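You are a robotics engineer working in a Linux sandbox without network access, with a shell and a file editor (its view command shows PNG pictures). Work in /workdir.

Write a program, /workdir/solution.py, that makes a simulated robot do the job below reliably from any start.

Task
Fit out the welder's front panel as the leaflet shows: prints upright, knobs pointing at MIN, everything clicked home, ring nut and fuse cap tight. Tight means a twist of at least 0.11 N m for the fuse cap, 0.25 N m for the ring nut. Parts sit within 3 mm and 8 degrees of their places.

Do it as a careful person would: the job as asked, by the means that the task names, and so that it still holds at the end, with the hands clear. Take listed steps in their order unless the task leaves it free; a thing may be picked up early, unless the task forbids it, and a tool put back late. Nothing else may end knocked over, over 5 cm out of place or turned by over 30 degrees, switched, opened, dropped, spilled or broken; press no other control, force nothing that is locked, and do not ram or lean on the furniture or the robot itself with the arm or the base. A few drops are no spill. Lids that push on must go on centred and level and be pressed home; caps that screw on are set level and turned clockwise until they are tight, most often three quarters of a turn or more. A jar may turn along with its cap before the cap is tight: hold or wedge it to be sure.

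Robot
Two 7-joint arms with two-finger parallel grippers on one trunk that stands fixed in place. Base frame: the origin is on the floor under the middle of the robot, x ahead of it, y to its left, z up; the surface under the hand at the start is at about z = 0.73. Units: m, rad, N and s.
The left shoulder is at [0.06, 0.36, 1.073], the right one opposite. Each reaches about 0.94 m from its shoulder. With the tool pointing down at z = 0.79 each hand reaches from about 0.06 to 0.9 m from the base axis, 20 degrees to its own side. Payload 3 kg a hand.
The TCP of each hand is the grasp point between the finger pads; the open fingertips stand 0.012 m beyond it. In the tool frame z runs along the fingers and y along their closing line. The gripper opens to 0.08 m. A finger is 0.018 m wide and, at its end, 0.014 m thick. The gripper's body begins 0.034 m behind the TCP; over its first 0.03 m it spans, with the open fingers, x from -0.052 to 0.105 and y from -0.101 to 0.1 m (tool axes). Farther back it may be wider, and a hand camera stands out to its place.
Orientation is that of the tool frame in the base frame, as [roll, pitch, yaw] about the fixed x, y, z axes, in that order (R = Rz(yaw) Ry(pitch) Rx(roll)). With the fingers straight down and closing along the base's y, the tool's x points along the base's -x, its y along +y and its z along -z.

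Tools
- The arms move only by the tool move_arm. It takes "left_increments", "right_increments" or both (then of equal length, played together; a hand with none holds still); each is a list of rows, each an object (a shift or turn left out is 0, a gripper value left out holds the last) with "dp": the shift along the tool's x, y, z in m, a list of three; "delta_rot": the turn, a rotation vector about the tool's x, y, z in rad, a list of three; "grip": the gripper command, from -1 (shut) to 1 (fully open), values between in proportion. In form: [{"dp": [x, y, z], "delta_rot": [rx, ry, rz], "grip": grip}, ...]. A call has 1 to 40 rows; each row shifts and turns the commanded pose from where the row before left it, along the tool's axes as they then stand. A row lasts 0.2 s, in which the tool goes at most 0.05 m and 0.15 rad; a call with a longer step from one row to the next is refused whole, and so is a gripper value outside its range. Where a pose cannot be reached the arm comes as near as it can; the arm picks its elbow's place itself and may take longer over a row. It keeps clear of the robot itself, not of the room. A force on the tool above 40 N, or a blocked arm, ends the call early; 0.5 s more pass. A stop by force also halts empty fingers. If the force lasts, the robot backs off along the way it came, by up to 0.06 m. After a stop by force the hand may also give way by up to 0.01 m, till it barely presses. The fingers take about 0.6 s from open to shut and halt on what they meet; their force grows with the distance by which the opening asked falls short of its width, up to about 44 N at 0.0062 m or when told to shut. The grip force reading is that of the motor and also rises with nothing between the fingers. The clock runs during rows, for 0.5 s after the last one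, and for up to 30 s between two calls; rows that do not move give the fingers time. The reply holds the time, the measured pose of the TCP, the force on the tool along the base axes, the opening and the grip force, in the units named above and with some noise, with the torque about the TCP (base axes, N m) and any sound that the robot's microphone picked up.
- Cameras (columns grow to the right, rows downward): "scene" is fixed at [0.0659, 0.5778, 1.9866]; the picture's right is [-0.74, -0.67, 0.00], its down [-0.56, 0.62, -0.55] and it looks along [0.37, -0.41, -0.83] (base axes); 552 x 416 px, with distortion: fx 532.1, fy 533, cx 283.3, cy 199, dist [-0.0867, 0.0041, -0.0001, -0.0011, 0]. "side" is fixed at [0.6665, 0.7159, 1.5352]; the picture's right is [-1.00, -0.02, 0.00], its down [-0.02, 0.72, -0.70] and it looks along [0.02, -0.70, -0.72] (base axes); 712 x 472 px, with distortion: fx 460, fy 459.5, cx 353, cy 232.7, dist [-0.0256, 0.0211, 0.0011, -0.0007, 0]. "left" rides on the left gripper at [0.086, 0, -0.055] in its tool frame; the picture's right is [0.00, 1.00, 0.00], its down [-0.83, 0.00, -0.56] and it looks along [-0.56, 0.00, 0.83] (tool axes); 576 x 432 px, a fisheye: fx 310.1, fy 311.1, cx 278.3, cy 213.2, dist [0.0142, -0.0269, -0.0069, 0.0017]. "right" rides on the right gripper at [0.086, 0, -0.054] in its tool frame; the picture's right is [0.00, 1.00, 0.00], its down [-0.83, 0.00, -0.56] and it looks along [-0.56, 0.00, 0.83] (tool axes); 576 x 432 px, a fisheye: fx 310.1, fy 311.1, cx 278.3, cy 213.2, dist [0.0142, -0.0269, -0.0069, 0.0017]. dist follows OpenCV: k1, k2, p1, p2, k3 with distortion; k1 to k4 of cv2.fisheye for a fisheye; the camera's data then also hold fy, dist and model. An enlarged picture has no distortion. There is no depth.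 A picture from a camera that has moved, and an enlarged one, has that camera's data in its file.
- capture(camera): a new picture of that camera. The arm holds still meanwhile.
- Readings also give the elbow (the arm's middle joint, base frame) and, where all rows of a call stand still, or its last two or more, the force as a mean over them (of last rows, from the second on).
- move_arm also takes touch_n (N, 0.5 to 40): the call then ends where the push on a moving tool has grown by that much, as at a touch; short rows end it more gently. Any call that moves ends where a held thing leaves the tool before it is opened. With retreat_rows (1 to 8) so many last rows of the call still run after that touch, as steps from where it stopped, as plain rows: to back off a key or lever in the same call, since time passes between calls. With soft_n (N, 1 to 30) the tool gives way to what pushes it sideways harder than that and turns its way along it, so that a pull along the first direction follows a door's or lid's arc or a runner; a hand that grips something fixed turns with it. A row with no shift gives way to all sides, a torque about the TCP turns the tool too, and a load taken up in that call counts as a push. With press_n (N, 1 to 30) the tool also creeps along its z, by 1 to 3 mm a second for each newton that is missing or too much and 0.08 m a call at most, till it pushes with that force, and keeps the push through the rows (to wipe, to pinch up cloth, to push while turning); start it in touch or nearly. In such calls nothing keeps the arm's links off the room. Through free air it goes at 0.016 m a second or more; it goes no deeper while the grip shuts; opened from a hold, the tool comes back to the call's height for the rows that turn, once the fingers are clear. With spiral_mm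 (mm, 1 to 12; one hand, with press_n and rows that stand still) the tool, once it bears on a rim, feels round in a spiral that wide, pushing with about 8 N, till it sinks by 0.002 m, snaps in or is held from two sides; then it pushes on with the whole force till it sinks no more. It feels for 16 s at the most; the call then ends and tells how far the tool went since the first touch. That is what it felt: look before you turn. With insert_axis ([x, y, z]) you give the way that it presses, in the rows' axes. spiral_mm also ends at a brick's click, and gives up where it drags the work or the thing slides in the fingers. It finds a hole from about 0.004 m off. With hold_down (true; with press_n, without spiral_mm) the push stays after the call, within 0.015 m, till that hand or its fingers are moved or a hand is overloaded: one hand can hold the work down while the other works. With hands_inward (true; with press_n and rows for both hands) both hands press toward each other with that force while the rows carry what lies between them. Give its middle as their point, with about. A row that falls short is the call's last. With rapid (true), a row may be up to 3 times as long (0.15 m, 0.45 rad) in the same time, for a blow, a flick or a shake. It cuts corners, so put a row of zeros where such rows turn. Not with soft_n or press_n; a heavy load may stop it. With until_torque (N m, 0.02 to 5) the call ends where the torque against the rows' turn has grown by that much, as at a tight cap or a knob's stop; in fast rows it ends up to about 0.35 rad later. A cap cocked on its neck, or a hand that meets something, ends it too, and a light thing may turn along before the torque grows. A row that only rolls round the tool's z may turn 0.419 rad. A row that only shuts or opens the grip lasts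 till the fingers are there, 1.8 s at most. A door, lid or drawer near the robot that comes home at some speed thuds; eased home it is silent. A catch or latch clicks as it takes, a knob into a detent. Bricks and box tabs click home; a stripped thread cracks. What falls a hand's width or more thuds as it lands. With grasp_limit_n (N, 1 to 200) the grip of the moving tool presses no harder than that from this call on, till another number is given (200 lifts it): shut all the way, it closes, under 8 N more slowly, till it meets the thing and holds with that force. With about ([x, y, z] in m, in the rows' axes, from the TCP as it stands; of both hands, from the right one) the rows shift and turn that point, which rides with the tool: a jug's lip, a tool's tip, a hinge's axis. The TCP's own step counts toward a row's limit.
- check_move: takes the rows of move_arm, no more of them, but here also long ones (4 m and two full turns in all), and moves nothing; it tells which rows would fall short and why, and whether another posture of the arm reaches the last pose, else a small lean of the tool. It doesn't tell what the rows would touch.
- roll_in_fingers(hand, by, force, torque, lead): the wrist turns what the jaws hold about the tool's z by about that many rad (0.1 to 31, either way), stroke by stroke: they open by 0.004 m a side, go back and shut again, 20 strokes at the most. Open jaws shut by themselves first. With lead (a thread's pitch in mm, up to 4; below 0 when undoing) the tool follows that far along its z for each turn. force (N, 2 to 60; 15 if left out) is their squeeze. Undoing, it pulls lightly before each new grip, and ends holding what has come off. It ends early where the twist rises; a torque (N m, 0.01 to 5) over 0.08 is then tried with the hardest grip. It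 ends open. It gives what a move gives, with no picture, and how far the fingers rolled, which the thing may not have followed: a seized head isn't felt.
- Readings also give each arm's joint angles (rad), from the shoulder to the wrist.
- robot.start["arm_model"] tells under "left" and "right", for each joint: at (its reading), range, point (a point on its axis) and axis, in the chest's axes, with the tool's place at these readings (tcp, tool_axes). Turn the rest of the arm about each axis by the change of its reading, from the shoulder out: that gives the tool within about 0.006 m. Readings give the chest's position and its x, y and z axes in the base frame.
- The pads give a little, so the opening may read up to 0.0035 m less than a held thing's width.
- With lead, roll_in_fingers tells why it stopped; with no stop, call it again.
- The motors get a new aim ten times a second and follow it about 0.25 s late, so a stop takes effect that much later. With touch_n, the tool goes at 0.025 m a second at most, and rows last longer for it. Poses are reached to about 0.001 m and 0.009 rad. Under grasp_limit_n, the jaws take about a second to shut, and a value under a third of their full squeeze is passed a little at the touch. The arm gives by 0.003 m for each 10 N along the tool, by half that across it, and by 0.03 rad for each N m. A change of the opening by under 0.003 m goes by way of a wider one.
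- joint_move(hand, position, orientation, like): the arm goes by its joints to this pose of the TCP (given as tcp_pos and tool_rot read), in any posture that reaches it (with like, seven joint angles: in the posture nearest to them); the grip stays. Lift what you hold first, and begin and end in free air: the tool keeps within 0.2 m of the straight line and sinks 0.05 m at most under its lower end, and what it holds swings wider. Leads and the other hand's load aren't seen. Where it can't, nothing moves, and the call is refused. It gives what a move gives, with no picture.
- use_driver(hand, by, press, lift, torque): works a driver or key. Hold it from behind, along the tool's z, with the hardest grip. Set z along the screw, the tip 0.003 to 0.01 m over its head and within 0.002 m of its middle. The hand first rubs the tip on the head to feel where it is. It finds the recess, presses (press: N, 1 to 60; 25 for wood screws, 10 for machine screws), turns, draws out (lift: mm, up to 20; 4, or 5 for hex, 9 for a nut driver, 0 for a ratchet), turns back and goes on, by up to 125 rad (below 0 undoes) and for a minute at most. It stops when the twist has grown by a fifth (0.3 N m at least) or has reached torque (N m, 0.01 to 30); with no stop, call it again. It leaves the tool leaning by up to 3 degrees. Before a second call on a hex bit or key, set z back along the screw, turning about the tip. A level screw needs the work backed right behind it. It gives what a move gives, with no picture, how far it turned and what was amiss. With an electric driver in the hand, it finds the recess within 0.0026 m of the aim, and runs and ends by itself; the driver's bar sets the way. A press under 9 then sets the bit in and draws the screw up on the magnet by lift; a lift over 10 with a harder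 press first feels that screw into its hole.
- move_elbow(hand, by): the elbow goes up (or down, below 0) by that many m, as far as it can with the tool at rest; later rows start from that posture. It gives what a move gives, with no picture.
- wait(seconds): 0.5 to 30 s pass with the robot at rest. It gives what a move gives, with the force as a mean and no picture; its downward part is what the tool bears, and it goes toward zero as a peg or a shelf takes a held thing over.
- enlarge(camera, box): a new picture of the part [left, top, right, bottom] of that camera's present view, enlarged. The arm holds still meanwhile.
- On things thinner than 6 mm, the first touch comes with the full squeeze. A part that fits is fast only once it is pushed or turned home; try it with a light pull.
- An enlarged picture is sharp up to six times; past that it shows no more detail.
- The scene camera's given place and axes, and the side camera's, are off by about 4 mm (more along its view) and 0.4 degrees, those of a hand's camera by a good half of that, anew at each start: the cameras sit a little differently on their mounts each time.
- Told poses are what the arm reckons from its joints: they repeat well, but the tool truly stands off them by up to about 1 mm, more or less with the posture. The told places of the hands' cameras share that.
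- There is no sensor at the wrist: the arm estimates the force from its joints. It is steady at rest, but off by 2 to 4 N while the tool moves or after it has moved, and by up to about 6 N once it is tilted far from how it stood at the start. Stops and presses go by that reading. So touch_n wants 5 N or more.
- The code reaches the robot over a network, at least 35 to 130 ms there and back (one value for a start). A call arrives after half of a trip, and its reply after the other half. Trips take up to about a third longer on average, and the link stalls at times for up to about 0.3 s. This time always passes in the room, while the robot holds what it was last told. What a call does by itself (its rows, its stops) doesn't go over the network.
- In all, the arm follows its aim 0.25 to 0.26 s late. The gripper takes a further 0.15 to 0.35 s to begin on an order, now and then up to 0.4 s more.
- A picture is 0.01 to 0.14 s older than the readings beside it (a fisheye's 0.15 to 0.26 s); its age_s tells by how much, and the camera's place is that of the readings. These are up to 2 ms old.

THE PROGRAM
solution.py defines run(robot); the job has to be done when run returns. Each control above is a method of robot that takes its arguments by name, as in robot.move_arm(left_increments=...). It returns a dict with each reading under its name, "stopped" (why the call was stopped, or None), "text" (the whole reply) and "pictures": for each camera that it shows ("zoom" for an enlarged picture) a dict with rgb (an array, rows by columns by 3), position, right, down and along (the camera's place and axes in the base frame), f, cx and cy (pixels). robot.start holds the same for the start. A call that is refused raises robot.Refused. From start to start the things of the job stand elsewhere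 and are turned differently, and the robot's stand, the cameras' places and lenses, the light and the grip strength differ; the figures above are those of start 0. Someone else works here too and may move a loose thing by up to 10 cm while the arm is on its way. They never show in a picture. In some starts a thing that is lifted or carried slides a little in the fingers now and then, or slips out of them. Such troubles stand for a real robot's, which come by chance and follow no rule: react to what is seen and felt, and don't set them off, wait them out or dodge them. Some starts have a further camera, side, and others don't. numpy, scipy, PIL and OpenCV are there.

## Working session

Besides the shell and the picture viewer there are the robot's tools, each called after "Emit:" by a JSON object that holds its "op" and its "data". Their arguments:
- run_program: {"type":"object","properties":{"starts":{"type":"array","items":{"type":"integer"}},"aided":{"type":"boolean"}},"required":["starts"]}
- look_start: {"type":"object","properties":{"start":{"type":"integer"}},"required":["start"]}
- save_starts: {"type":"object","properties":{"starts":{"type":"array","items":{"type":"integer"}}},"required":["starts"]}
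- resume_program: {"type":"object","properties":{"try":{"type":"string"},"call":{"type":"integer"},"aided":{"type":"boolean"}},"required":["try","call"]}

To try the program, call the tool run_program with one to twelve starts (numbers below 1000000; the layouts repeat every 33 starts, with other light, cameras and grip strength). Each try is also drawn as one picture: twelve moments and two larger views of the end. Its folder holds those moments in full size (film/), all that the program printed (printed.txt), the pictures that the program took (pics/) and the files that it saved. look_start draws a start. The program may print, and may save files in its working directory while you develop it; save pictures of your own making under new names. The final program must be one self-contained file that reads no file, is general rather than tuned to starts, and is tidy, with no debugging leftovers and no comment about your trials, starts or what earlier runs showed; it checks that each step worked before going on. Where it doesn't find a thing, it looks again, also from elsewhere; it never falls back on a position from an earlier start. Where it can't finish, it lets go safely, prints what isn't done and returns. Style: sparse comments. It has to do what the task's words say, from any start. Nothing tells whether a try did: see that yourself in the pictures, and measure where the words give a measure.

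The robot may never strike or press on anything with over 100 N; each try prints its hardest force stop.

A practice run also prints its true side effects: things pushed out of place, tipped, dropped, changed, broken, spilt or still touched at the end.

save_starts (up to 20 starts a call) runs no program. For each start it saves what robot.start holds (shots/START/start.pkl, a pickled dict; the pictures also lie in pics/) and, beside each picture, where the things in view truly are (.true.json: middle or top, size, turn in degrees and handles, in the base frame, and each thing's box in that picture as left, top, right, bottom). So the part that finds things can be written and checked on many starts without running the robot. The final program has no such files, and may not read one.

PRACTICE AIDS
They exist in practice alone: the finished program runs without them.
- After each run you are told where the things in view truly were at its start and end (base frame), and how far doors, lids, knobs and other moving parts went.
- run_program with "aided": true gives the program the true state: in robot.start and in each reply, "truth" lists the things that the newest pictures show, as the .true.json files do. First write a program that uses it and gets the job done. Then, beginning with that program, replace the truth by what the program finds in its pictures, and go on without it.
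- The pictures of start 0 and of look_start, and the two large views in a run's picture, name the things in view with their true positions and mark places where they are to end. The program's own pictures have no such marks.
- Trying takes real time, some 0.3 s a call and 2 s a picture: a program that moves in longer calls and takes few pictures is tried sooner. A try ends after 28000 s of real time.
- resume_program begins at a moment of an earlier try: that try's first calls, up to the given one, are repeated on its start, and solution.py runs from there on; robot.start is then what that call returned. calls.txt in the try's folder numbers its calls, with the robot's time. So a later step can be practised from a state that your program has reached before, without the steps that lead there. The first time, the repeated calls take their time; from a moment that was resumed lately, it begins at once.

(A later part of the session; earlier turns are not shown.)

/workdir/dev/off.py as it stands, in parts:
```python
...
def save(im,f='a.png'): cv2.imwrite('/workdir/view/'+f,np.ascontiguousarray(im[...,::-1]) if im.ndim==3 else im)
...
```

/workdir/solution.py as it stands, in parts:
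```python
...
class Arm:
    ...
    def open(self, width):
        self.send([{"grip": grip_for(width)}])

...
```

Emit:
{"op": "run_program", "data": {"starts": [373,374,375,376,377,378,379,380,381,382,383,384]}}

```text
start 373: the program ran to its end; ended at 1237 s after 579 calls; force stops 0; side effects: none; picture: runs/044_start373/film.png
truly, at the start (base frame, m): insulating bush middle [0.545, -0.595, 0.741], turned -62.0 degrees; torch connector middle [0.487, -0.125, 0.748], turned -25.0 degrees; panel fuse middle [0.551, -0.368, 0.75], turned -95.0 degrees; volt meter middle [0.42, -0.062, 0.742], turned 70.0 degrees; amp meter middle [0.47, 0.239, 0.742], turned -21.0 degrees; gas rocker middle [0.651, 0.073, 0.745], turned 91.0 degrees; power rocker middle [0.754, 0.057, 0.745], turned -3.0 degrees; voltage knob middle [0.571, 0.071, 0.743], turned -158.0 degrees; speed knob middle [0.573, 0.268, 0.763], turned -88.0 degrees; ready lens middle [0.468, -0.426, 0.745], turned -28.0 degrees; overheat lens middle [0.425, -0.146, 0.745], turned -130.0 degrees; minus terminal middle [0.498, 0.079, 0.745], turned 99.0 degrees; plus terminal middle [0.803, 0.121, 0.745], turned -41.0 degrees; ring nut middle [0.686, -0.41, 0.765], turned -95.0 degrees; fuse cap middle [0.547, -0.425, 0.765], turned -60.0 degrees; torch parts board middle [0.624, -0.405, 0.742], turned -95.0 degrees
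truly, at the end (base frame, m): insulating bush middle [0.601, -0.152, 0.777], turned 86.0 degrees; torch connector middle [0.601, -0.152, 0.788], turned -90.0 degrees; volt meter middle [0.726, -0.032, 0.766], turned -90.0 degrees; amp meter middle [0.726, -0.102, 0.766], turned -90.0 degrees; gas rocker middle [0.726, -0.168, 0.769], turned -90.0 degrees; power rocker middle [0.726, -0.22, 0.769], turned -90.0 degrees; voltage knob middle [0.664, -0.032, 0.782], turned -90.0 degrees; speed knob middle [0.664, -0.102, 0.782], turned -90.0 degrees; ready lens middle [0.676, -0.168, 0.769], turned 3.0 degrees; overheat lens middle [0.676, -0.22, 0.769], turned -173.0 degrees; minus terminal middle [0.594, -0.02, 0.768], turned 99.0 degrees; plus terminal middle [0.594, -0.072, 0.768], turned -41.0 degrees; ring nut middle [0.6, -0.152, 0.785], turned -55.0 degrees; fuse cap middle [0.604, -0.224, 0.784], turned -88.0 degrees
the overheat lens has moved
the panel is fitted out

start 374: the program ran to its end; ended at 1134 s after 592 calls; force stops 0; side effects: none; picture: runs/044_start374/film.png
truly, at the start (base frame, m): insulating bush middle [0.472, -0.265, 0.741], turned 129.0 degrees; torch connector middle [0.48, -0.169, 0.748], turned 94.0 degrees; panel fuse middle [0.574, -0.239, 0.75], turned -90.0 degrees; volt meter middle [0.845, 0.367, 0.742], turned -70.0 degrees; amp meter middle [0.39, 0.225, 0.742], turned 178.0 degrees; gas rocker middle [0.444, 0.125, 0.745], turned 151.0 degrees; power rocker middle [0.625, 0.207, 0.745], turned -171.0 degrees; voltage knob middle [0.567, 0.201, 0.743], turned -57.0 degrees; speed knob middle [0.565, 0.423, 0.763], turned -93.0 degrees; ready lens middle [0.506, -0.022, 0.745], turned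 60.0 degrees; overheat lens middle [0.72, -0.405, 0.745], turned -166.0 degrees; minus terminal middle [0.465, 0.259, 0.745], turned 165.0 degrees; plus terminal middle [0.607, 0.511, 0.745], turned -139.0 degrees; ring nut middle [0.711, -0.257, 0.765], turned 31.0 degrees; fuse cap middle [0.574, -0.346, 0.765], turned -90.0 degrees; torch parts board middle [0.65, -0.27, 0.742], turned -90.0 degrees
truly, at the end (base frame, m): insulating bush middle [0.601, -0.002, 0.777], turned 152.0 degrees; torch connector middle [0.601, -0.002, 0.788], turned -90.0 degrees; volt meter middle [0.726, 0.118, 0.766], turned -90.0 degrees; amp meter middle [0.726, 0.048, 0.766], turned -90.0 degrees; gas rocker middle [0.726, -0.018, 0.769], turned -90.0 degrees; power rocker middle [0.726, -0.07, 0.769], turned -90.0 degrees; voltage knob middle [0.664, 0.118, 0.782], turned -90.0 degrees; speed knob middle [0.664, 0.048, 0.782], turned -90.0 degrees; ready lens middle [0.676, -0.018, 0.769], turned 30.0 degrees; overheat lens middle [0.676, -0.07, 0.769], turned 174.0 degrees; minus terminal middle [0.594, 0.13, 0.768], turned 155.0 degrees; plus terminal middle [0.594, 0.078, 0.768], turned -149.0 degrees; ring nut middle [0.6, -0.002, 0.785], turned 14.0 degrees; fuse cap middle [0.604, -0.074, 0.784], turned -89.0 degrees
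the ring nut has moved
the panel is fitted out

start 375: the program ran to its end; ended at 1040 s after 514 calls; force stops 0; side effects: none; picture: runs/044_start375/film.png
truly, at the start (base frame, m): insulating bush middle [0.457, -0.12, 0.741], turned -157.0 degrees; torch connector middle [0.522, -0.341, 0.748], turned 130.0 degrees; panel fuse middle [0.626, -0.346, 0.75], turned -89.0 degrees; volt meter middle [0.489, 0.015, 0.742], turned 159.0 degrees; amp meter middle [0.474, 0.213, 0.742], turned 115.0 degrees; gas rocker middle [0.749, 0.373, 0.745], turned 29.0 degrees; power rocker middle [0.8, 0.252, 0.745], turned 110.0 degrees; voltage knob middle [0.578, 0.151, 0.763], turned 0.0 degrees; speed knob middle [0.587, 0.253, 0.763], turned 112.0 degrees; ready lens middle [0.576, -0.494, 0.745], turned -162.0 degrees; overheat lens middle [0.474, -0.046, 0.745], turned -147.0 degrees; minus terminal middle [0.425, 0.103, 0.745], turned 95.0 degrees; plus terminal middle [0.858, 0.329, 0.745], turned -146.0 degrees; ring nut middle [0.765, -0.375, 0.765], turned -89.0 degrees; fuse cap middle [0.627, -0.453, 0.765], turned -89.0 degrees; control parts board middle [0.65, 0.23, 0.742], turned -90.0 degrees
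truly, at the end (base frame, m): torch connector middle [0.601, -0.101, 0.788], turned -90.0 degrees; volt meter middle [0.726, 0.018, 0.766], turned -90.0 degrees; amp meter middle [0.726, -0.052, 0.766], turned -90.0 degrees; gas rocker middle [0.726, -0.118, 0.769], turned -90.0 degrees; power rocker middle [0.726, -0.17, 0.769], turned -90.0 degrees; voltage knob middle [0.664, 0.018, 0.782], turned -91.0 degrees; speed knob middle [0.664, -0.052, 0.782], turned -89.0 degrees; ready lens middle [0.676, -0.118, 0.769], turned -122.0 degrees; overheat lens middle [0.676, -0.17, 0.769], turned -178.0 degrees; minus terminal middle [0.594, 0.03, 0.768], turned 75.0 degrees; plus terminal middle [0.594, -0.022, 0.768], turned -176.0 degrees; ring nut middle [0.6, -0.102, 0.785], turned -44.0 degrees; fuse cap middle [0.604, -0.174, 0.784], turned -96.0 degrees
the panel is fitted out

start 376: the program ran to its end; ended at 1256 s after 616 calls; force stops 0; side effects: none; picture: runs/044_start376/film.png
truly, at the start (base frame, m): insulating bush middle [0.399, -0.277, 0.741], turned 26.0 degrees; torch connector middle [0.511, -0.125, 0.748], turned 109.0 degrees; panel fuse middle [0.634, -0.301, 0.75], turned -78.0 degrees; volt meter middle [0.459, 0.086, 0.742], turned -89.0 degrees; amp meter middle [0.677, 0.51, 0.742], turned -34.0 degrees; gas rocker middle [0.795, 0.059, 0.745], turned -168.0 degrees; power rocker middle [0.501, 0.517, 0.745], turned -103.0 degrees; voltage knob middle [0.616, 0.204, 0.744], turned 145.0 degrees; speed knob middle [0.56, 0.415, 0.763], turned -30.0 degrees; ready lens middle [0.648, -0.154, 0.745], turned -175.0 degrees; overheat lens middle [0.507, 0.139, 0.745], turned 39.0 degrees; minus terminal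 middle [0.791, 0.231, 0.745], turned -115.0 degrees; plus terminal middle [0.423, 0.156, 0.745], turned -123.0 degrees; ring nut middle [0.776, -0.301, 0.765], turned -78.0 degrees; fuse cap middle [0.656, -0.405, 0.765], turned -78.0 degrees; torch parts board middle [0.715, -0.314, 0.742], turned -78.0 degrees
truly, at the end (base frame, m): insulating bush middle [0.6, -0.002, 0.777], turned 50.0 degrees; torch connector middle [0.6, -0.001, 0.788], turned -90.0 degrees; panel fuse middle [0.604, -0.073, 0.774], turned -91.0 degrees; volt meter middle [0.726, 0.118, 0.766], turned -90.0 degrees; amp meter middle [0.726, 0.048, 0.766], turned -90.0 degrees; gas rocker middle [0.726, -0.018, 0.769], turned -90.0 degrees; power rocker middle [0.726, -0.07, 0.769], turned -90.0 degrees; voltage knob middle [0.664, 0.118, 0.782], turned -91.0 degrees; speed knob middle [0.664, 0.048, 0.782], turned -90.0 degrees; ready lens middle [0.676, -0.018, 0.769], turned 144.0 degrees; overheat lens middle [0.676, -0.07, 0.769], turned 68.0 degrees; minus terminal middle [0.594, 0.13, 0.768], turned -145.0 degrees; plus terminal middle [0.594, 0.078, 0.768], turned -143.0 degrees; ring nut middle [0.6, -0.002, 0.785], turned -103.0 degrees; fuse cap middle [0.604, -0.074, 0.784], turned -92.0 degrees
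the volt meter has moved
the panel is fitted out

start 377: the program ran to its end; ended at 1220 s after 619 calls; force stops 0; side effects: none; picture: runs/044_start377/film.png
truly, at the start (base frame, m): insulating bush middle [0.762, -0.198, 0.741], turned 42.0 degrees; torch connector middle [0.494, -0.225, 0.748], turned -50.0 degrees; panel fuse middle [0.627, -0.293, 0.75], turned -99.0 degrees; volt meter middle [0.657, 0.452, 0.742], turned 108.0 degrees; amp meter middle [0.473, 0.273, 0.742], turned 11.0 degrees; gas rocker middle [0.855, 0.115, 0.742], turned -9.0 degrees; power rocker middle [0.82, 0.431, 0.745], turned -80.0 degrees; voltage knob middle [0.675, 0.148, 0.743], turned -13.0 degrees; speed knob middle [0.628, 0.359, 0.763], turned -90.0 degrees; ready lens middle [0.69, -0.497, 0.745], turned -51.0 degrees; overheat lens middle [0.529, -0.108, 0.745], turned -53.0 degrees; minus terminal middle [0.856, 0.233, 0.745], turned -31.0 degrees; plus terminal middle [0.527, 0.189, 0.745], turned -25.0 degrees; ring nut middle [0.759, -0.345, 0.765], turned -99.0 degrees; fuse cap middle [0.61, -0.398, 0.765], turned -99.0 degrees; control parts board middle [0.7, 0.28, 0.742], turned -90.0 degrees
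truly, at the end (base frame, m): torch connector middle [0.65, -0.053, 0.788], turned -90.0 degrees; volt meter middle [0.776, 0.068, 0.766], turned -90.0 degrees; amp meter middle [0.776, -0.002, 0.766], turned -90.0 degrees; gas rocker middle [0.776, -0.068, 0.769], turned -90.0 degrees; power rocker middle [0.776, -0.12, 0.769], turned -90.0 degrees; voltage knob middle [0.714, 0.068, 0.782], turned -90.0 degrees; speed knob middle [0.714, -0.002, 0.782], turned -90.0 degrees; ready lens middle [0.726, -0.068, 0.769], turned 60.0 degrees; overheat lens middle [0.726, -0.12, 0.769], turned -92.0 degrees; minus terminal middle [0.644, 0.08, 0.768], turned -61.0 degrees; plus terminal middle [0.644, 0.028, 0.768], turned -45.0 degrees; ring nut middle [0.65, -0.052, 0.785], turned -118.0 degrees; fuse cap middle [0.654, -0.124, 0.784], turned -87.0 degrees
the panel is fitted out

start 378: the program ran to its end; ended at 1162 s after 583 calls; force stops 0; side effects: none; picture: runs/044_start378/film.png
truly, at the start (base frame, m): insulating bush middle [0.533, -0.46, 0.741], turned 135.0 degrees; torch connector middle [0.518, -0.065, 0.748], turned 171.0 degrees; panel fuse middle [0.634, -0.291, 0.75], turned -92.0 degrees; volt meter middle [0.443, 0.377, 0.742], turned 76.0 degrees; amp meter middle [0.464, 0.079, 0.742], turned -108.0 degrees; gas rocker middle [0.552, -0.007, 0.745], turned 80.0 degrees; power rocker middle [0.875, 0.271, 0.745], turned 13.0 degrees; voltage knob middle [0.628, 0.202, 0.763], turned 0.0 degrees; speed knob middle [0.608, 0.265, 0.763], turned -104.0 degrees; ready lens middle [0.565, -0.266, 0.745], turned -175.0 degrees; overheat lens middle [0.916, -0.228, 0.745], turned 24.0 degrees; minus terminal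 middle [0.664, 0.451, 0.745], turned -152.0 degrees; plus terminal middle [0.925, 0.29, 0.745], turned 91.0 degrees; ring nut middle [0.772, -0.325, 0.765], turned -92.0 degrees; fuse cap middle [0.631, -0.398, 0.765], turned -92.0 degrees; control parts board middle [0.7, 0.28, 0.742], turned -90.0 degrees
truly, at the end (base frame, m): insulating bush middle [0.65, -0.051, 0.777], turned -168.0 degrees; torch connector middle [0.65, -0.051, 0.788], turned -91.0 degrees; volt meter middle [0.776, 0.068, 0.766], turned -90.0 degrees; amp meter middle [0.776, -0.002, 0.766], turned -90.0 degrees; gas rocker middle [0.776, -0.068, 0.769], turned -90.0 degrees; power rocker middle [0.776, -0.12, 0.769], turned -90.0 degrees; voltage knob middle [0.714, 0.068, 0.782], turned -90.0 degrees; speed knob middle [0.714, -0.002, 0.782], turned -89.0 degrees; ready lens middle [0.726, -0.068, 0.769], turned 146.0 degrees; overheat lens middle [0.726, -0.12, 0.769], turned -161.0 degrees; minus terminal middle [0.644, 0.08, 0.768], turned 149.0 degrees; plus terminal middle [0.644, 0.028, 0.768], turned -84.0 degrees; ring nut middle [0.65, -0.052, 0.785], turned -115.0 degrees; fuse cap middle [0.654, -0.124, 0.784], turned -89.0 degrees
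the panel is fitted out

start 379: the program ran to its end; ended at 1172 s after 553 calls; force stops 0; side effects: none; picture: runs/044_start379/film.png
truly, at the start (base frame, m): insulating bush middle [0.486, -0.261, 0.741], turned 100.0 degrees; torch connector middle [0.475, -0.046, 0.748], turned 16.0 degrees; panel fuse middle [0.562, -0.326, 0.75], turned -88.0 degrees; volt meter middle [0.492, 0.432, 0.742], turned -161.0 degrees; amp meter middle [0.839, 0.331, 0.742], turned 17.0 degrees; gas rocker middle [0.418, 0.079, 0.745], turned 104.0 degrees; power rocker middle [0.888, 0.149, 0.745], turned 156.0 degrees; voltage knob middle [0.578, 0.152, 0.763], turned 0.0 degrees; speed knob middle [0.584, 0.329, 0.763], turned 127.0 degrees; ready lens middle [0.777, -0.297, 0.745], turned -19.0 degrees; overheat lens middle [0.431, -0.27, 0.745], turned 44.0 degrees; minus terminal middle [0.657, 0.402, 0.745], turned -164.0 degrees; plus terminal middle [0.513, 0.344, 0.745], turned 81.0 degrees; ring nut middle [0.702, -0.351, 0.765], turned -88.0 degrees; fuse cap middle [0.574, -0.414, 0.765], turned 41.0 degrees; torch parts board middle [0.64, -0.354, 0.742], turned -88.0 degrees
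truly, at the end (base frame, m): insulating bush middle [0.6, -0.102, 0.777], turned 133.0 degrees; torch connector middle [0.601, -0.102, 0.788], turned -91.0 degrees; volt meter middle [0.726, 0.018, 0.766], turned -90.0 degrees; amp meter middle [0.726, -0.052, 0.766], turned -89.0 degrees; gas rocker middle [0.726, -0.118, 0.769], turned -90.0 degrees; power rocker middle [0.726, -0.17, 0.769], turned -90.0 degrees; voltage knob middle [0.664, 0.018, 0.782], turned -90.0 degrees; speed knob middle [0.664, -0.052, 0.782], turned -89.0 degrees; ready lens middle [0.676, -0.118, 0.769], turned -9.0 degrees; overheat lens middle [0.676, -0.17, 0.769], turned 54.0 degrees; minus terminal middle [0.594, 0.03, 0.768], turned 126.0 degrees; plus terminal middle [0.594, -0.022, 0.768], turned 17.0 degrees; ring nut middle [0.6, -0.102, 0.785], turned -108.0 degrees; fuse cap middle [0.604, -0.174, 0.784], turned -86.0 degrees
the torch connector has moved
the panel is fitted out

start 380: the program ran to its end; ended at 1129 s after 564 calls; force stops 1, the hardest at 40 N; side effects: none; picture: runs/044_start380/film.png
truly, at the start (base frame, m): insulating bush middle [0.421, -0.207, 0.741], turned -103.0 degrees; torch connector middle [0.806, -0.289, 0.748], turned -153.0 degrees; panel fuse middle [0.574, -0.289, 0.75], turned -90.0 degrees; volt meter middle [0.551, 0.457, 0.742], turned -14.0 degrees; amp meter middle [0.639, 0.446, 0.742], turned 4.0 degrees; gas rocker middle [0.762, 0.39, 0.745], turned 166.0 degrees; power rocker middle [0.855, 0.287, 0.745], turned 67.0 degrees; voltage knob middle [0.519, 0.199, 0.763], turned -3.0 degrees; speed knob middle [0.527, 0.284, 0.763], turned -94.0 degrees; ready lens middle [0.801, -0.203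, 0.745], turned -38.0 degrees; overheat lens middle [0.794, -0.164, 0.738], turned -57.0 degrees; minus terminal middle [0.778, 0.197, 0.745], turned 86.0 degrees; plus terminal middle [0.498, 0.048, 0.745], turned 62.0 degrees; ring nut middle [0.7, -0.327, 0.765], turned 158.0 degrees; fuse cap middle [0.574, -0.396, 0.765], turned -90.0 degrees; torch parts board middle [0.65, -0.32, 0.742], turned -90.0 degrees
truly, at the end (base frame, m): insulating bush middle [0.601, -0.052, 0.777], turned -83.0 degrees; torch connector middle [0.601, -0.052, 0.788], turned -90.0 degrees; volt meter middle [0.726, 0.068, 0.766], turned -90.0 degrees; amp meter middle [0.726, -0.002, 0.766], turned -90.0 degrees; gas rocker middle [0.726, -0.068, 0.769], turned -90.0 degrees; power rocker middle [0.726, -0.12, 0.769], turned -90.0 degrees; voltage knob middle [0.664, 0.068, 0.782], turned -91.0 degrees; speed knob middle [0.664, -0.002, 0.782], turned -89.0 degrees; ready lens middle [0.676, -0.068, 0.769], turned -18.0 degrees; overheat lens middle [0.676, -0.12, 0.769], turned 54.0 degrees; minus terminal middle [0.594, 0.08, 0.768], turned 46.0 degrees; plus terminal middle [0.594, 0.028, 0.768], turned 62.0 degrees; ring nut middle [0.6, -0.052, 0.785], turned 137.0 degrees; fuse cap middle [0.604, -0.124, 0.784], turned -92.0 degrees
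the panel is fitted out

start 381: the program ran to its end; ended at 1088 s after 533 calls; force stops 0; side effects: none; picture: runs/044_start381/film.png
truly, at the start (base frame, m): insulating bush middle [0.514, -0.187, 0.741], turned 108.0 degrees; torch connector middle [0.499, -0.092, 0.748], turned 18.0 degrees; panel fuse middle [0.642, -0.359, 0.75], turned -89.0 degrees; volt meter middle [0.536, 0.329, 0.742], turned -30.0 degrees; amp meter middle [0.929, 0.235, 0.742], turned 21.0 degrees; gas rocker middle [0.727, 0.108, 0.752], turned -55.0 degrees; power rocker middle [0.465, 0.016, 0.745], turned 10.0 degrees; voltage knob middle [0.628, 0.152, 0.763], turned 0.0 degrees; speed knob middle [0.617, 0.328, 0.763], turned -35.0 degrees; ready lens middle [0.559, -0.241, 0.745], turned 160.0 degrees; overheat lens middle [0.455, -0.287, 0.745], turned 153.0 degrees; minus terminal middle [0.533, 0.04, 0.745], turned -59.0 degrees; plus terminal middle [0.51, 0.238, 0.745], turned 51.0 degrees; ring nut middle [0.781, -0.388, 0.765], turned -89.0 degrees; fuse cap middle [0.657, -0.466, 0.765], turned -156.0 degrees; control parts board middle [0.7, 0.23, 0.742], turned -90.0 degrees
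truly, at the end (base frame, m): insulating bush middle [0.65, -0.102, 0.777], turned 127.0 degrees; torch connector middle [0.65, -0.101, 0.788], turned -90.0 degrees; volt meter middle [0.776, 0.018, 0.766], turned -90.0 degrees; amp meter middle [0.776, -0.052, 0.766], turned -90.0 degrees; gas rocker middle [0.776, -0.118, 0.769], turned -90.0 degrees; power rocker middle [0.776, -0.17, 0.769], turned -90.0 degrees; voltage knob middle [0.714, 0.018, 0.782], turned -90.0 degrees; speed knob middle [0.714, -0.052, 0.782], turned -90.0 degrees; ready lens middle [0.726, -0.118, 0.769], turned 120.0 degrees; overheat lens middle [0.726, -0.17, 0.769], turned 163.0 degrees; minus terminal middle [0.644, 0.03, 0.768], turned -50.0 degrees; plus terminal middle [0.644, -0.022, 0.768], turned 31.0 degrees; ring nut middle [0.65, -0.102, 0.785], turned -56.0 degrees; fuse cap middle [0.654, -0.174, 0.784], turned -91.0 degrees
the panel is fitted out

start 382: the program ran to its end; ended at 1752 s after 849 calls; force stops 0; side effects: none; picture: runs/044_start382/film.png
truly, at the start (base frame, m): insulating bush middle [0.483, -0.323, 0.741], turned 166.0 degrees; torch connector middle [0.536, -0.438, 0.748], turned 6.0 degrees; volt meter middle [0.887, 0.08, 0.742], turned 159.0 degrees; amp meter middle [0.898, 0.226, 0.742], turned -146.0 degrees; gas rocker middle [0.823, 0.179, 0.745], turned -168.0 degrees; power rocker middle [0.65, 0.287, 0.745], turned -89.0 degrees; voltage knob middle [0.63, -0.006, 0.747], turned 142.0 degrees; speed knob middle [0.61, 0.191, 0.763], turned -87.0 degrees; ready lens middle [0.739, -0.653, 0.745], turned -139.0 degrees; overheat lens middle [0.674, -0.349, 0.745], turned 18.0 degrees; minus terminal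 middle [0.523, 0.051, 0.745], turned -106.0 degrees; plus terminal middle [0.496, -0.226, 0.745], turned -176.0 degrees; ring nut middle [0.817, -0.502, 0.765], turned -19.0 degrees; fuse cap middle [0.671, -0.572, 0.765], turned -85.0 degrees; torch parts board middle [0.741, -0.49, 0.742], turned -85.0 degrees
truly, at the end (base frame, m): torch connector middle [0.651, -0.202, 0.788], turned -90.0 degrees; volt meter middle [0.776, -0.082, 0.766], turned -90.0 degrees; amp meter middle [0.776, -0.152, 0.766], turned -90.0 degrees; gas rocker middle [0.776, -0.218, 0.769], turned -90.0 degrees; power rocker middle [0.776, -0.27, 0.769], turned -90.0 degrees; voltage knob middle [0.714, -0.082, 0.782], turned -94.0 degrees; speed knob middle [0.714, -0.152, 0.782], turned -90.0 degrees; ready lens middle [0.726, -0.218, 0.769], turned -20.0 degrees; overheat lens middle [0.726, -0.27, 0.769], turned -22.0 degrees; minus terminal middle [0.644, -0.07, 0.768], turned -106.0 degrees; plus terminal middle [0.644, -0.122, 0.768], turned -155.0 degrees; ring nut middle [0.65, -0.202, 0.785], turned 25.0 degrees; fuse cap middle [0.654, -0.274, 0.784], turned -88.0 degrees
the fingers do not get to the voltage knob
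the voltage knob slipped out of the fingers
the fingers missed the voltage knob
the fingers do not get to the voltage knob
the panel is fitted out

start 383: the program ran to its end; ended at 1177 s after 582 calls; force stops 1, the hardest at 40 N; side effects: none; picture: runs/044_start383/film.png
truly, at the start (base frame, m): insulating bush middle [0.647, -0.57, 0.741], turned -158.0 degrees; torch connector middle [0.486, -0.21, 0.748], turned -101.0 degrees; panel fuse middle [0.624, -0.389, 0.75], turned -90.0 degrees; volt meter middle [0.531, 0.175, 0.742], turned 112.0 degrees; amp meter middle [0.44, 0.252, 0.742], turned 88.0 degrees; gas rocker middle [0.722, 0.342, 0.745], turned -41.0 degrees; power rocker middle [0.864, 0.181, 0.745], turned 82.0 degrees; voltage knob middle [0.628, 0.102, 0.763], turned 0.0 degrees; speed knob middle [0.606, 0.332, 0.739], turned 93.0 degrees; ready lens middle [0.827, -0.403, 0.745], turned -47.0 degrees; overheat lens middle [0.45, -0.503, 0.745], turned -168.0 degrees; minus terminal middle [0.892, 0.267, 0.745], turned -157.0 degrees; plus terminal middle [0.509, -0.026, 0.745], turned 177.0 degrees; ring nut middle [0.762, -0.42, 0.765], turned -90.0 degrees; fuse cap middle [0.624, -0.496, 0.765], turned -90.0 degrees; control parts board middle [0.7, 0.18, 0.742], turned -90.0 degrees
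truly, at the end (base frame, m): insulating bush middle [0.651, -0.152, 0.777], turned -137.0 degrees; torch connector middle [0.651, -0.152, 0.788], turned -90.0 degrees; volt meter middle [0.776, -0.032, 0.766], turned -90.0 degrees; amp meter middle [0.776, -0.102, 0.766], turned -91.0 degrees; gas rocker middle [0.776, -0.168, 0.769], turned -90.0 degrees; power rocker middle [0.776, -0.22, 0.769], turned -89.0 degrees; voltage knob middle [0.714, -0.032, 0.782], turned -90.0 degrees; speed knob middle [0.714, -0.102, 0.782], turned -89.0 degrees; ready lens middle [0.726, -0.168, 0.769], turned -17.0 degrees; overheat lens middle [0.726, -0.22, 0.769], turned -138.0 degrees; minus terminal middle [0.645, -0.02, 0.768], turned 164.0 degrees; plus terminal middle [0.644, -0.072, 0.768], turned 167.0 degrees; ring nut middle [0.65, -0.152, 0.785], turned -56.0 degrees; fuse cap middle [0.654, -0.224, 0.784], turned -92.0 degrees
the panel is fitted out

start 384: the program ran to its end; ended at 1385 s after 654 calls; force stops 0; side effects: none; picture: runs/044_start384/film.png
truly, at the start (base frame, m): insulating bush middle [0.891, -0.235, 0.741], turned -66.0 degrees; torch connector middle [0.422, -0.187, 0.748], turned -15.0 degrees; panel fuse middle [0.62, -0.27, 0.75], turned -92.0 degrees; volt meter middle [0.531, -0.038, 0.742], turned 162.0 degrees; amp meter middle [0.446, 0.066, 0.742], turned -123.0 degrees; gas rocker middle [0.459, 0.358, 0.745], turned 92.0 degrees; power rocker middle [0.911, 0.291, 0.745], turned -91.0 degrees; voltage knob middle [0.642, 0.148, 0.743], turned -33.0 degrees; speed knob middle [0.647, 0.452, 0.739], turned -3.0 degrees; ready lens middle [0.859, -0.324, 0.745], turned -104.0 degrees; overheat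 lens middle [0.469, -0.343, 0.745], turned 19.0 degrees; minus terminal middle [0.83, 0.207, 0.745], turned -39.0 degrees; plus terminal middle [0.496, 0.285, 0.745], turned -179.0 degrees; ring nut middle [0.757, -0.305, 0.765], turned -92.0 degrees; fuse cap middle [0.626, -0.358, 0.765], turned 126.0 degrees; torch parts board middle [0.695, -0.303, 0.742], turned -92.0 degrees
truly, at the end (base frame, m): insulating bush middle [0.65, -0.053, 0.777], turned 121.0 degrees; torch connector middle [0.65, -0.053, 0.788], turned -88.0 degrees; volt meter middle [0.776, 0.068, 0.766], turned -90.0 degrees; amp meter middle [0.776, -0.002, 0.766], turned -90.0 degrees; gas rocker middle [0.776, -0.068, 0.769], turned -90.0 degrees; power rocker middle [0.776, -0.12, 0.769], turned -90.0 degrees; voltage knob middle [0.714, 0.068, 0.782], turned -90.0 degrees; speed knob middle [0.714, -0.002, 0.782], turned -90.0 degrees; ready lens middle [0.726, -0.068, 0.769], turned -85.0 degrees; overheat lens middle [0.726, -0.12, 0.769], turned 29.0 degrees; minus terminal middle [0.644, 0.08, 0.768], turned -99.0 degrees; plus terminal middle [0.644, 0.028, 0.768], turned 161.0 degrees; ring nut middle [0.65, -0.052, 0.785], turned -112.0 degrees; fuse cap middle [0.654, -0.124, 0.784], turned -87.0 degrees
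the panel is fitted out
```

```bash
cd /workdir; python3 - <<'E'
from PIL import Image, ImageDraw
import glob, numpy as np, cv2
W=250
im=Image.new('RGB',(W*6,W*3))
def score(f):
    h=cv2.cvtColor(np.array(Image.open(f).convert('RGB').resize((128,128))),cv2.COLOR_RGB2HSV)
    s=(h[...,1]>130)&(h[...,2]>70)
    return min((s&(h[...,0]>4)&(h[...,0]<14)).sum()*5,(s&(h[...,0]>18)&(h[...,0]<30)).sum())
k=0
for s in range(373,385):
    f=max(glob.glob(f'runs/044_start{s}/pics/*_zoom.png'),key=score)
    t=Image.open(f).convert('RGB').resize((W,W)); ImageDraw.Draw(t).text((3,3),f'{s} '+f.split('/')[-1][:3],fill='white'); im.paste(t,(k%6*W,k//6*W)); k+=1
fs=sorted(glob.glob('runs/044_start382/pics/*_zoom.png'))
best=fs.index(max(fs,key=score))
for f in fs[best+9:best+21:2]:
    t=Image.open(f).convert('RGB').resize((W,W)); ImageDraw.Draw(t).text((3,3),'382 '+f.split('/')[-1][:3],fill='white'); im.paste(t,(k%6*W,k//6*W)); k+=1
im.save('/tmp/sheet044.png')
E
cmp solution.py /tmp/final_v2.py && echo "final in place"
```

```text
final in place
```

View /tmp/sheet044.png

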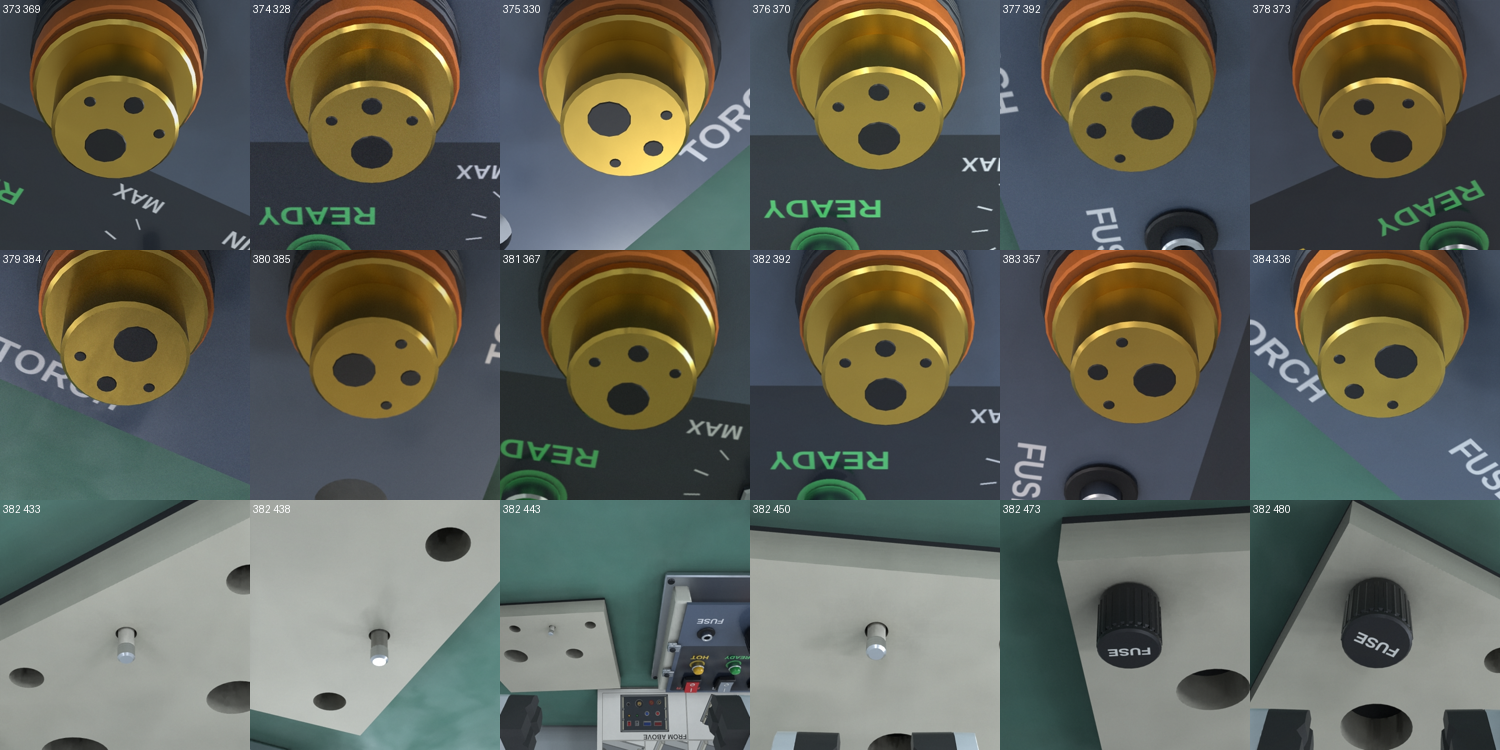

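View /workdir/runs/044_start382/film.png

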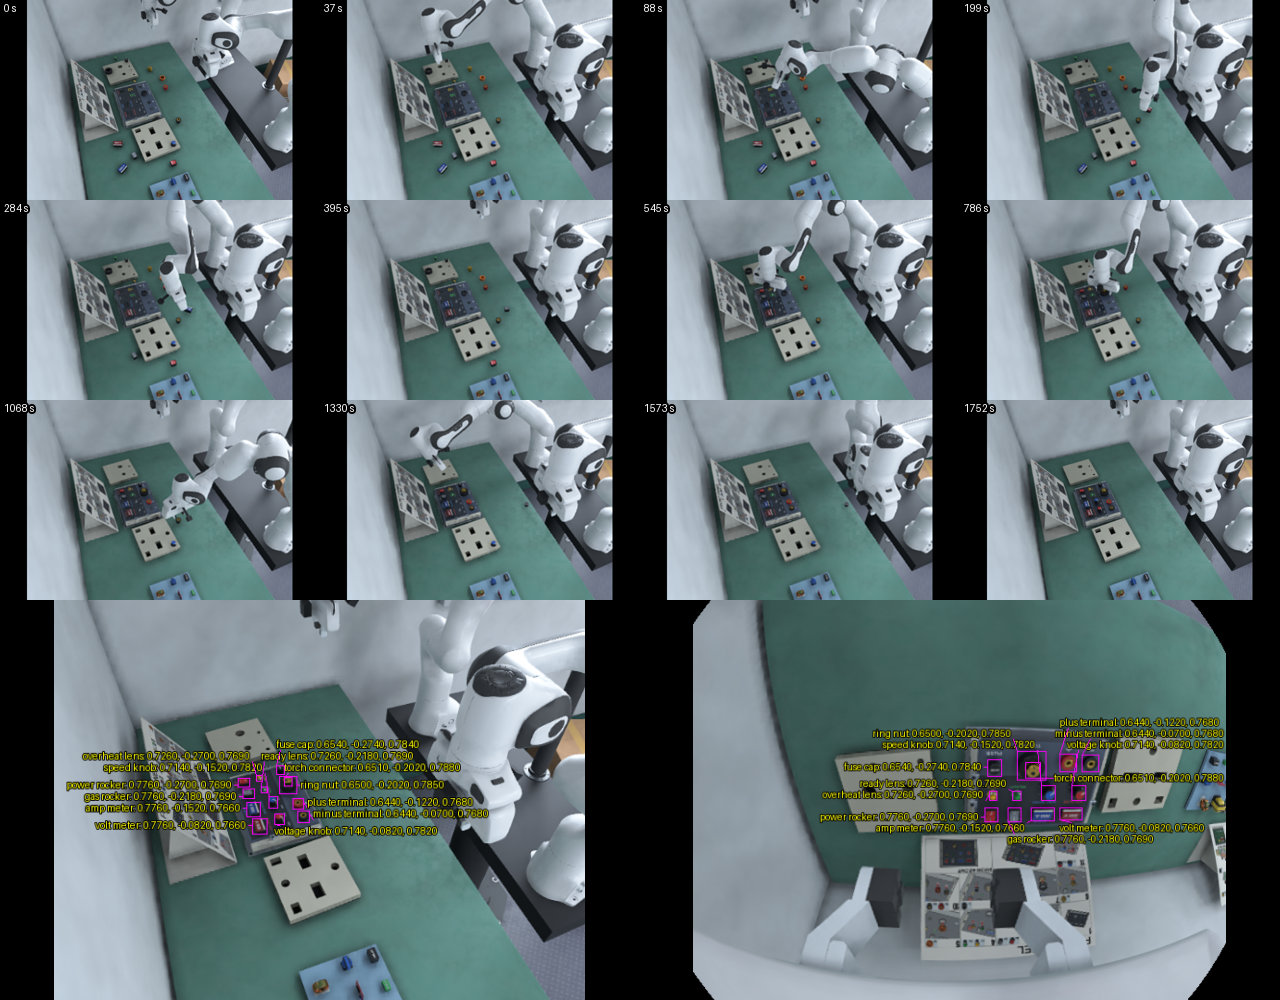

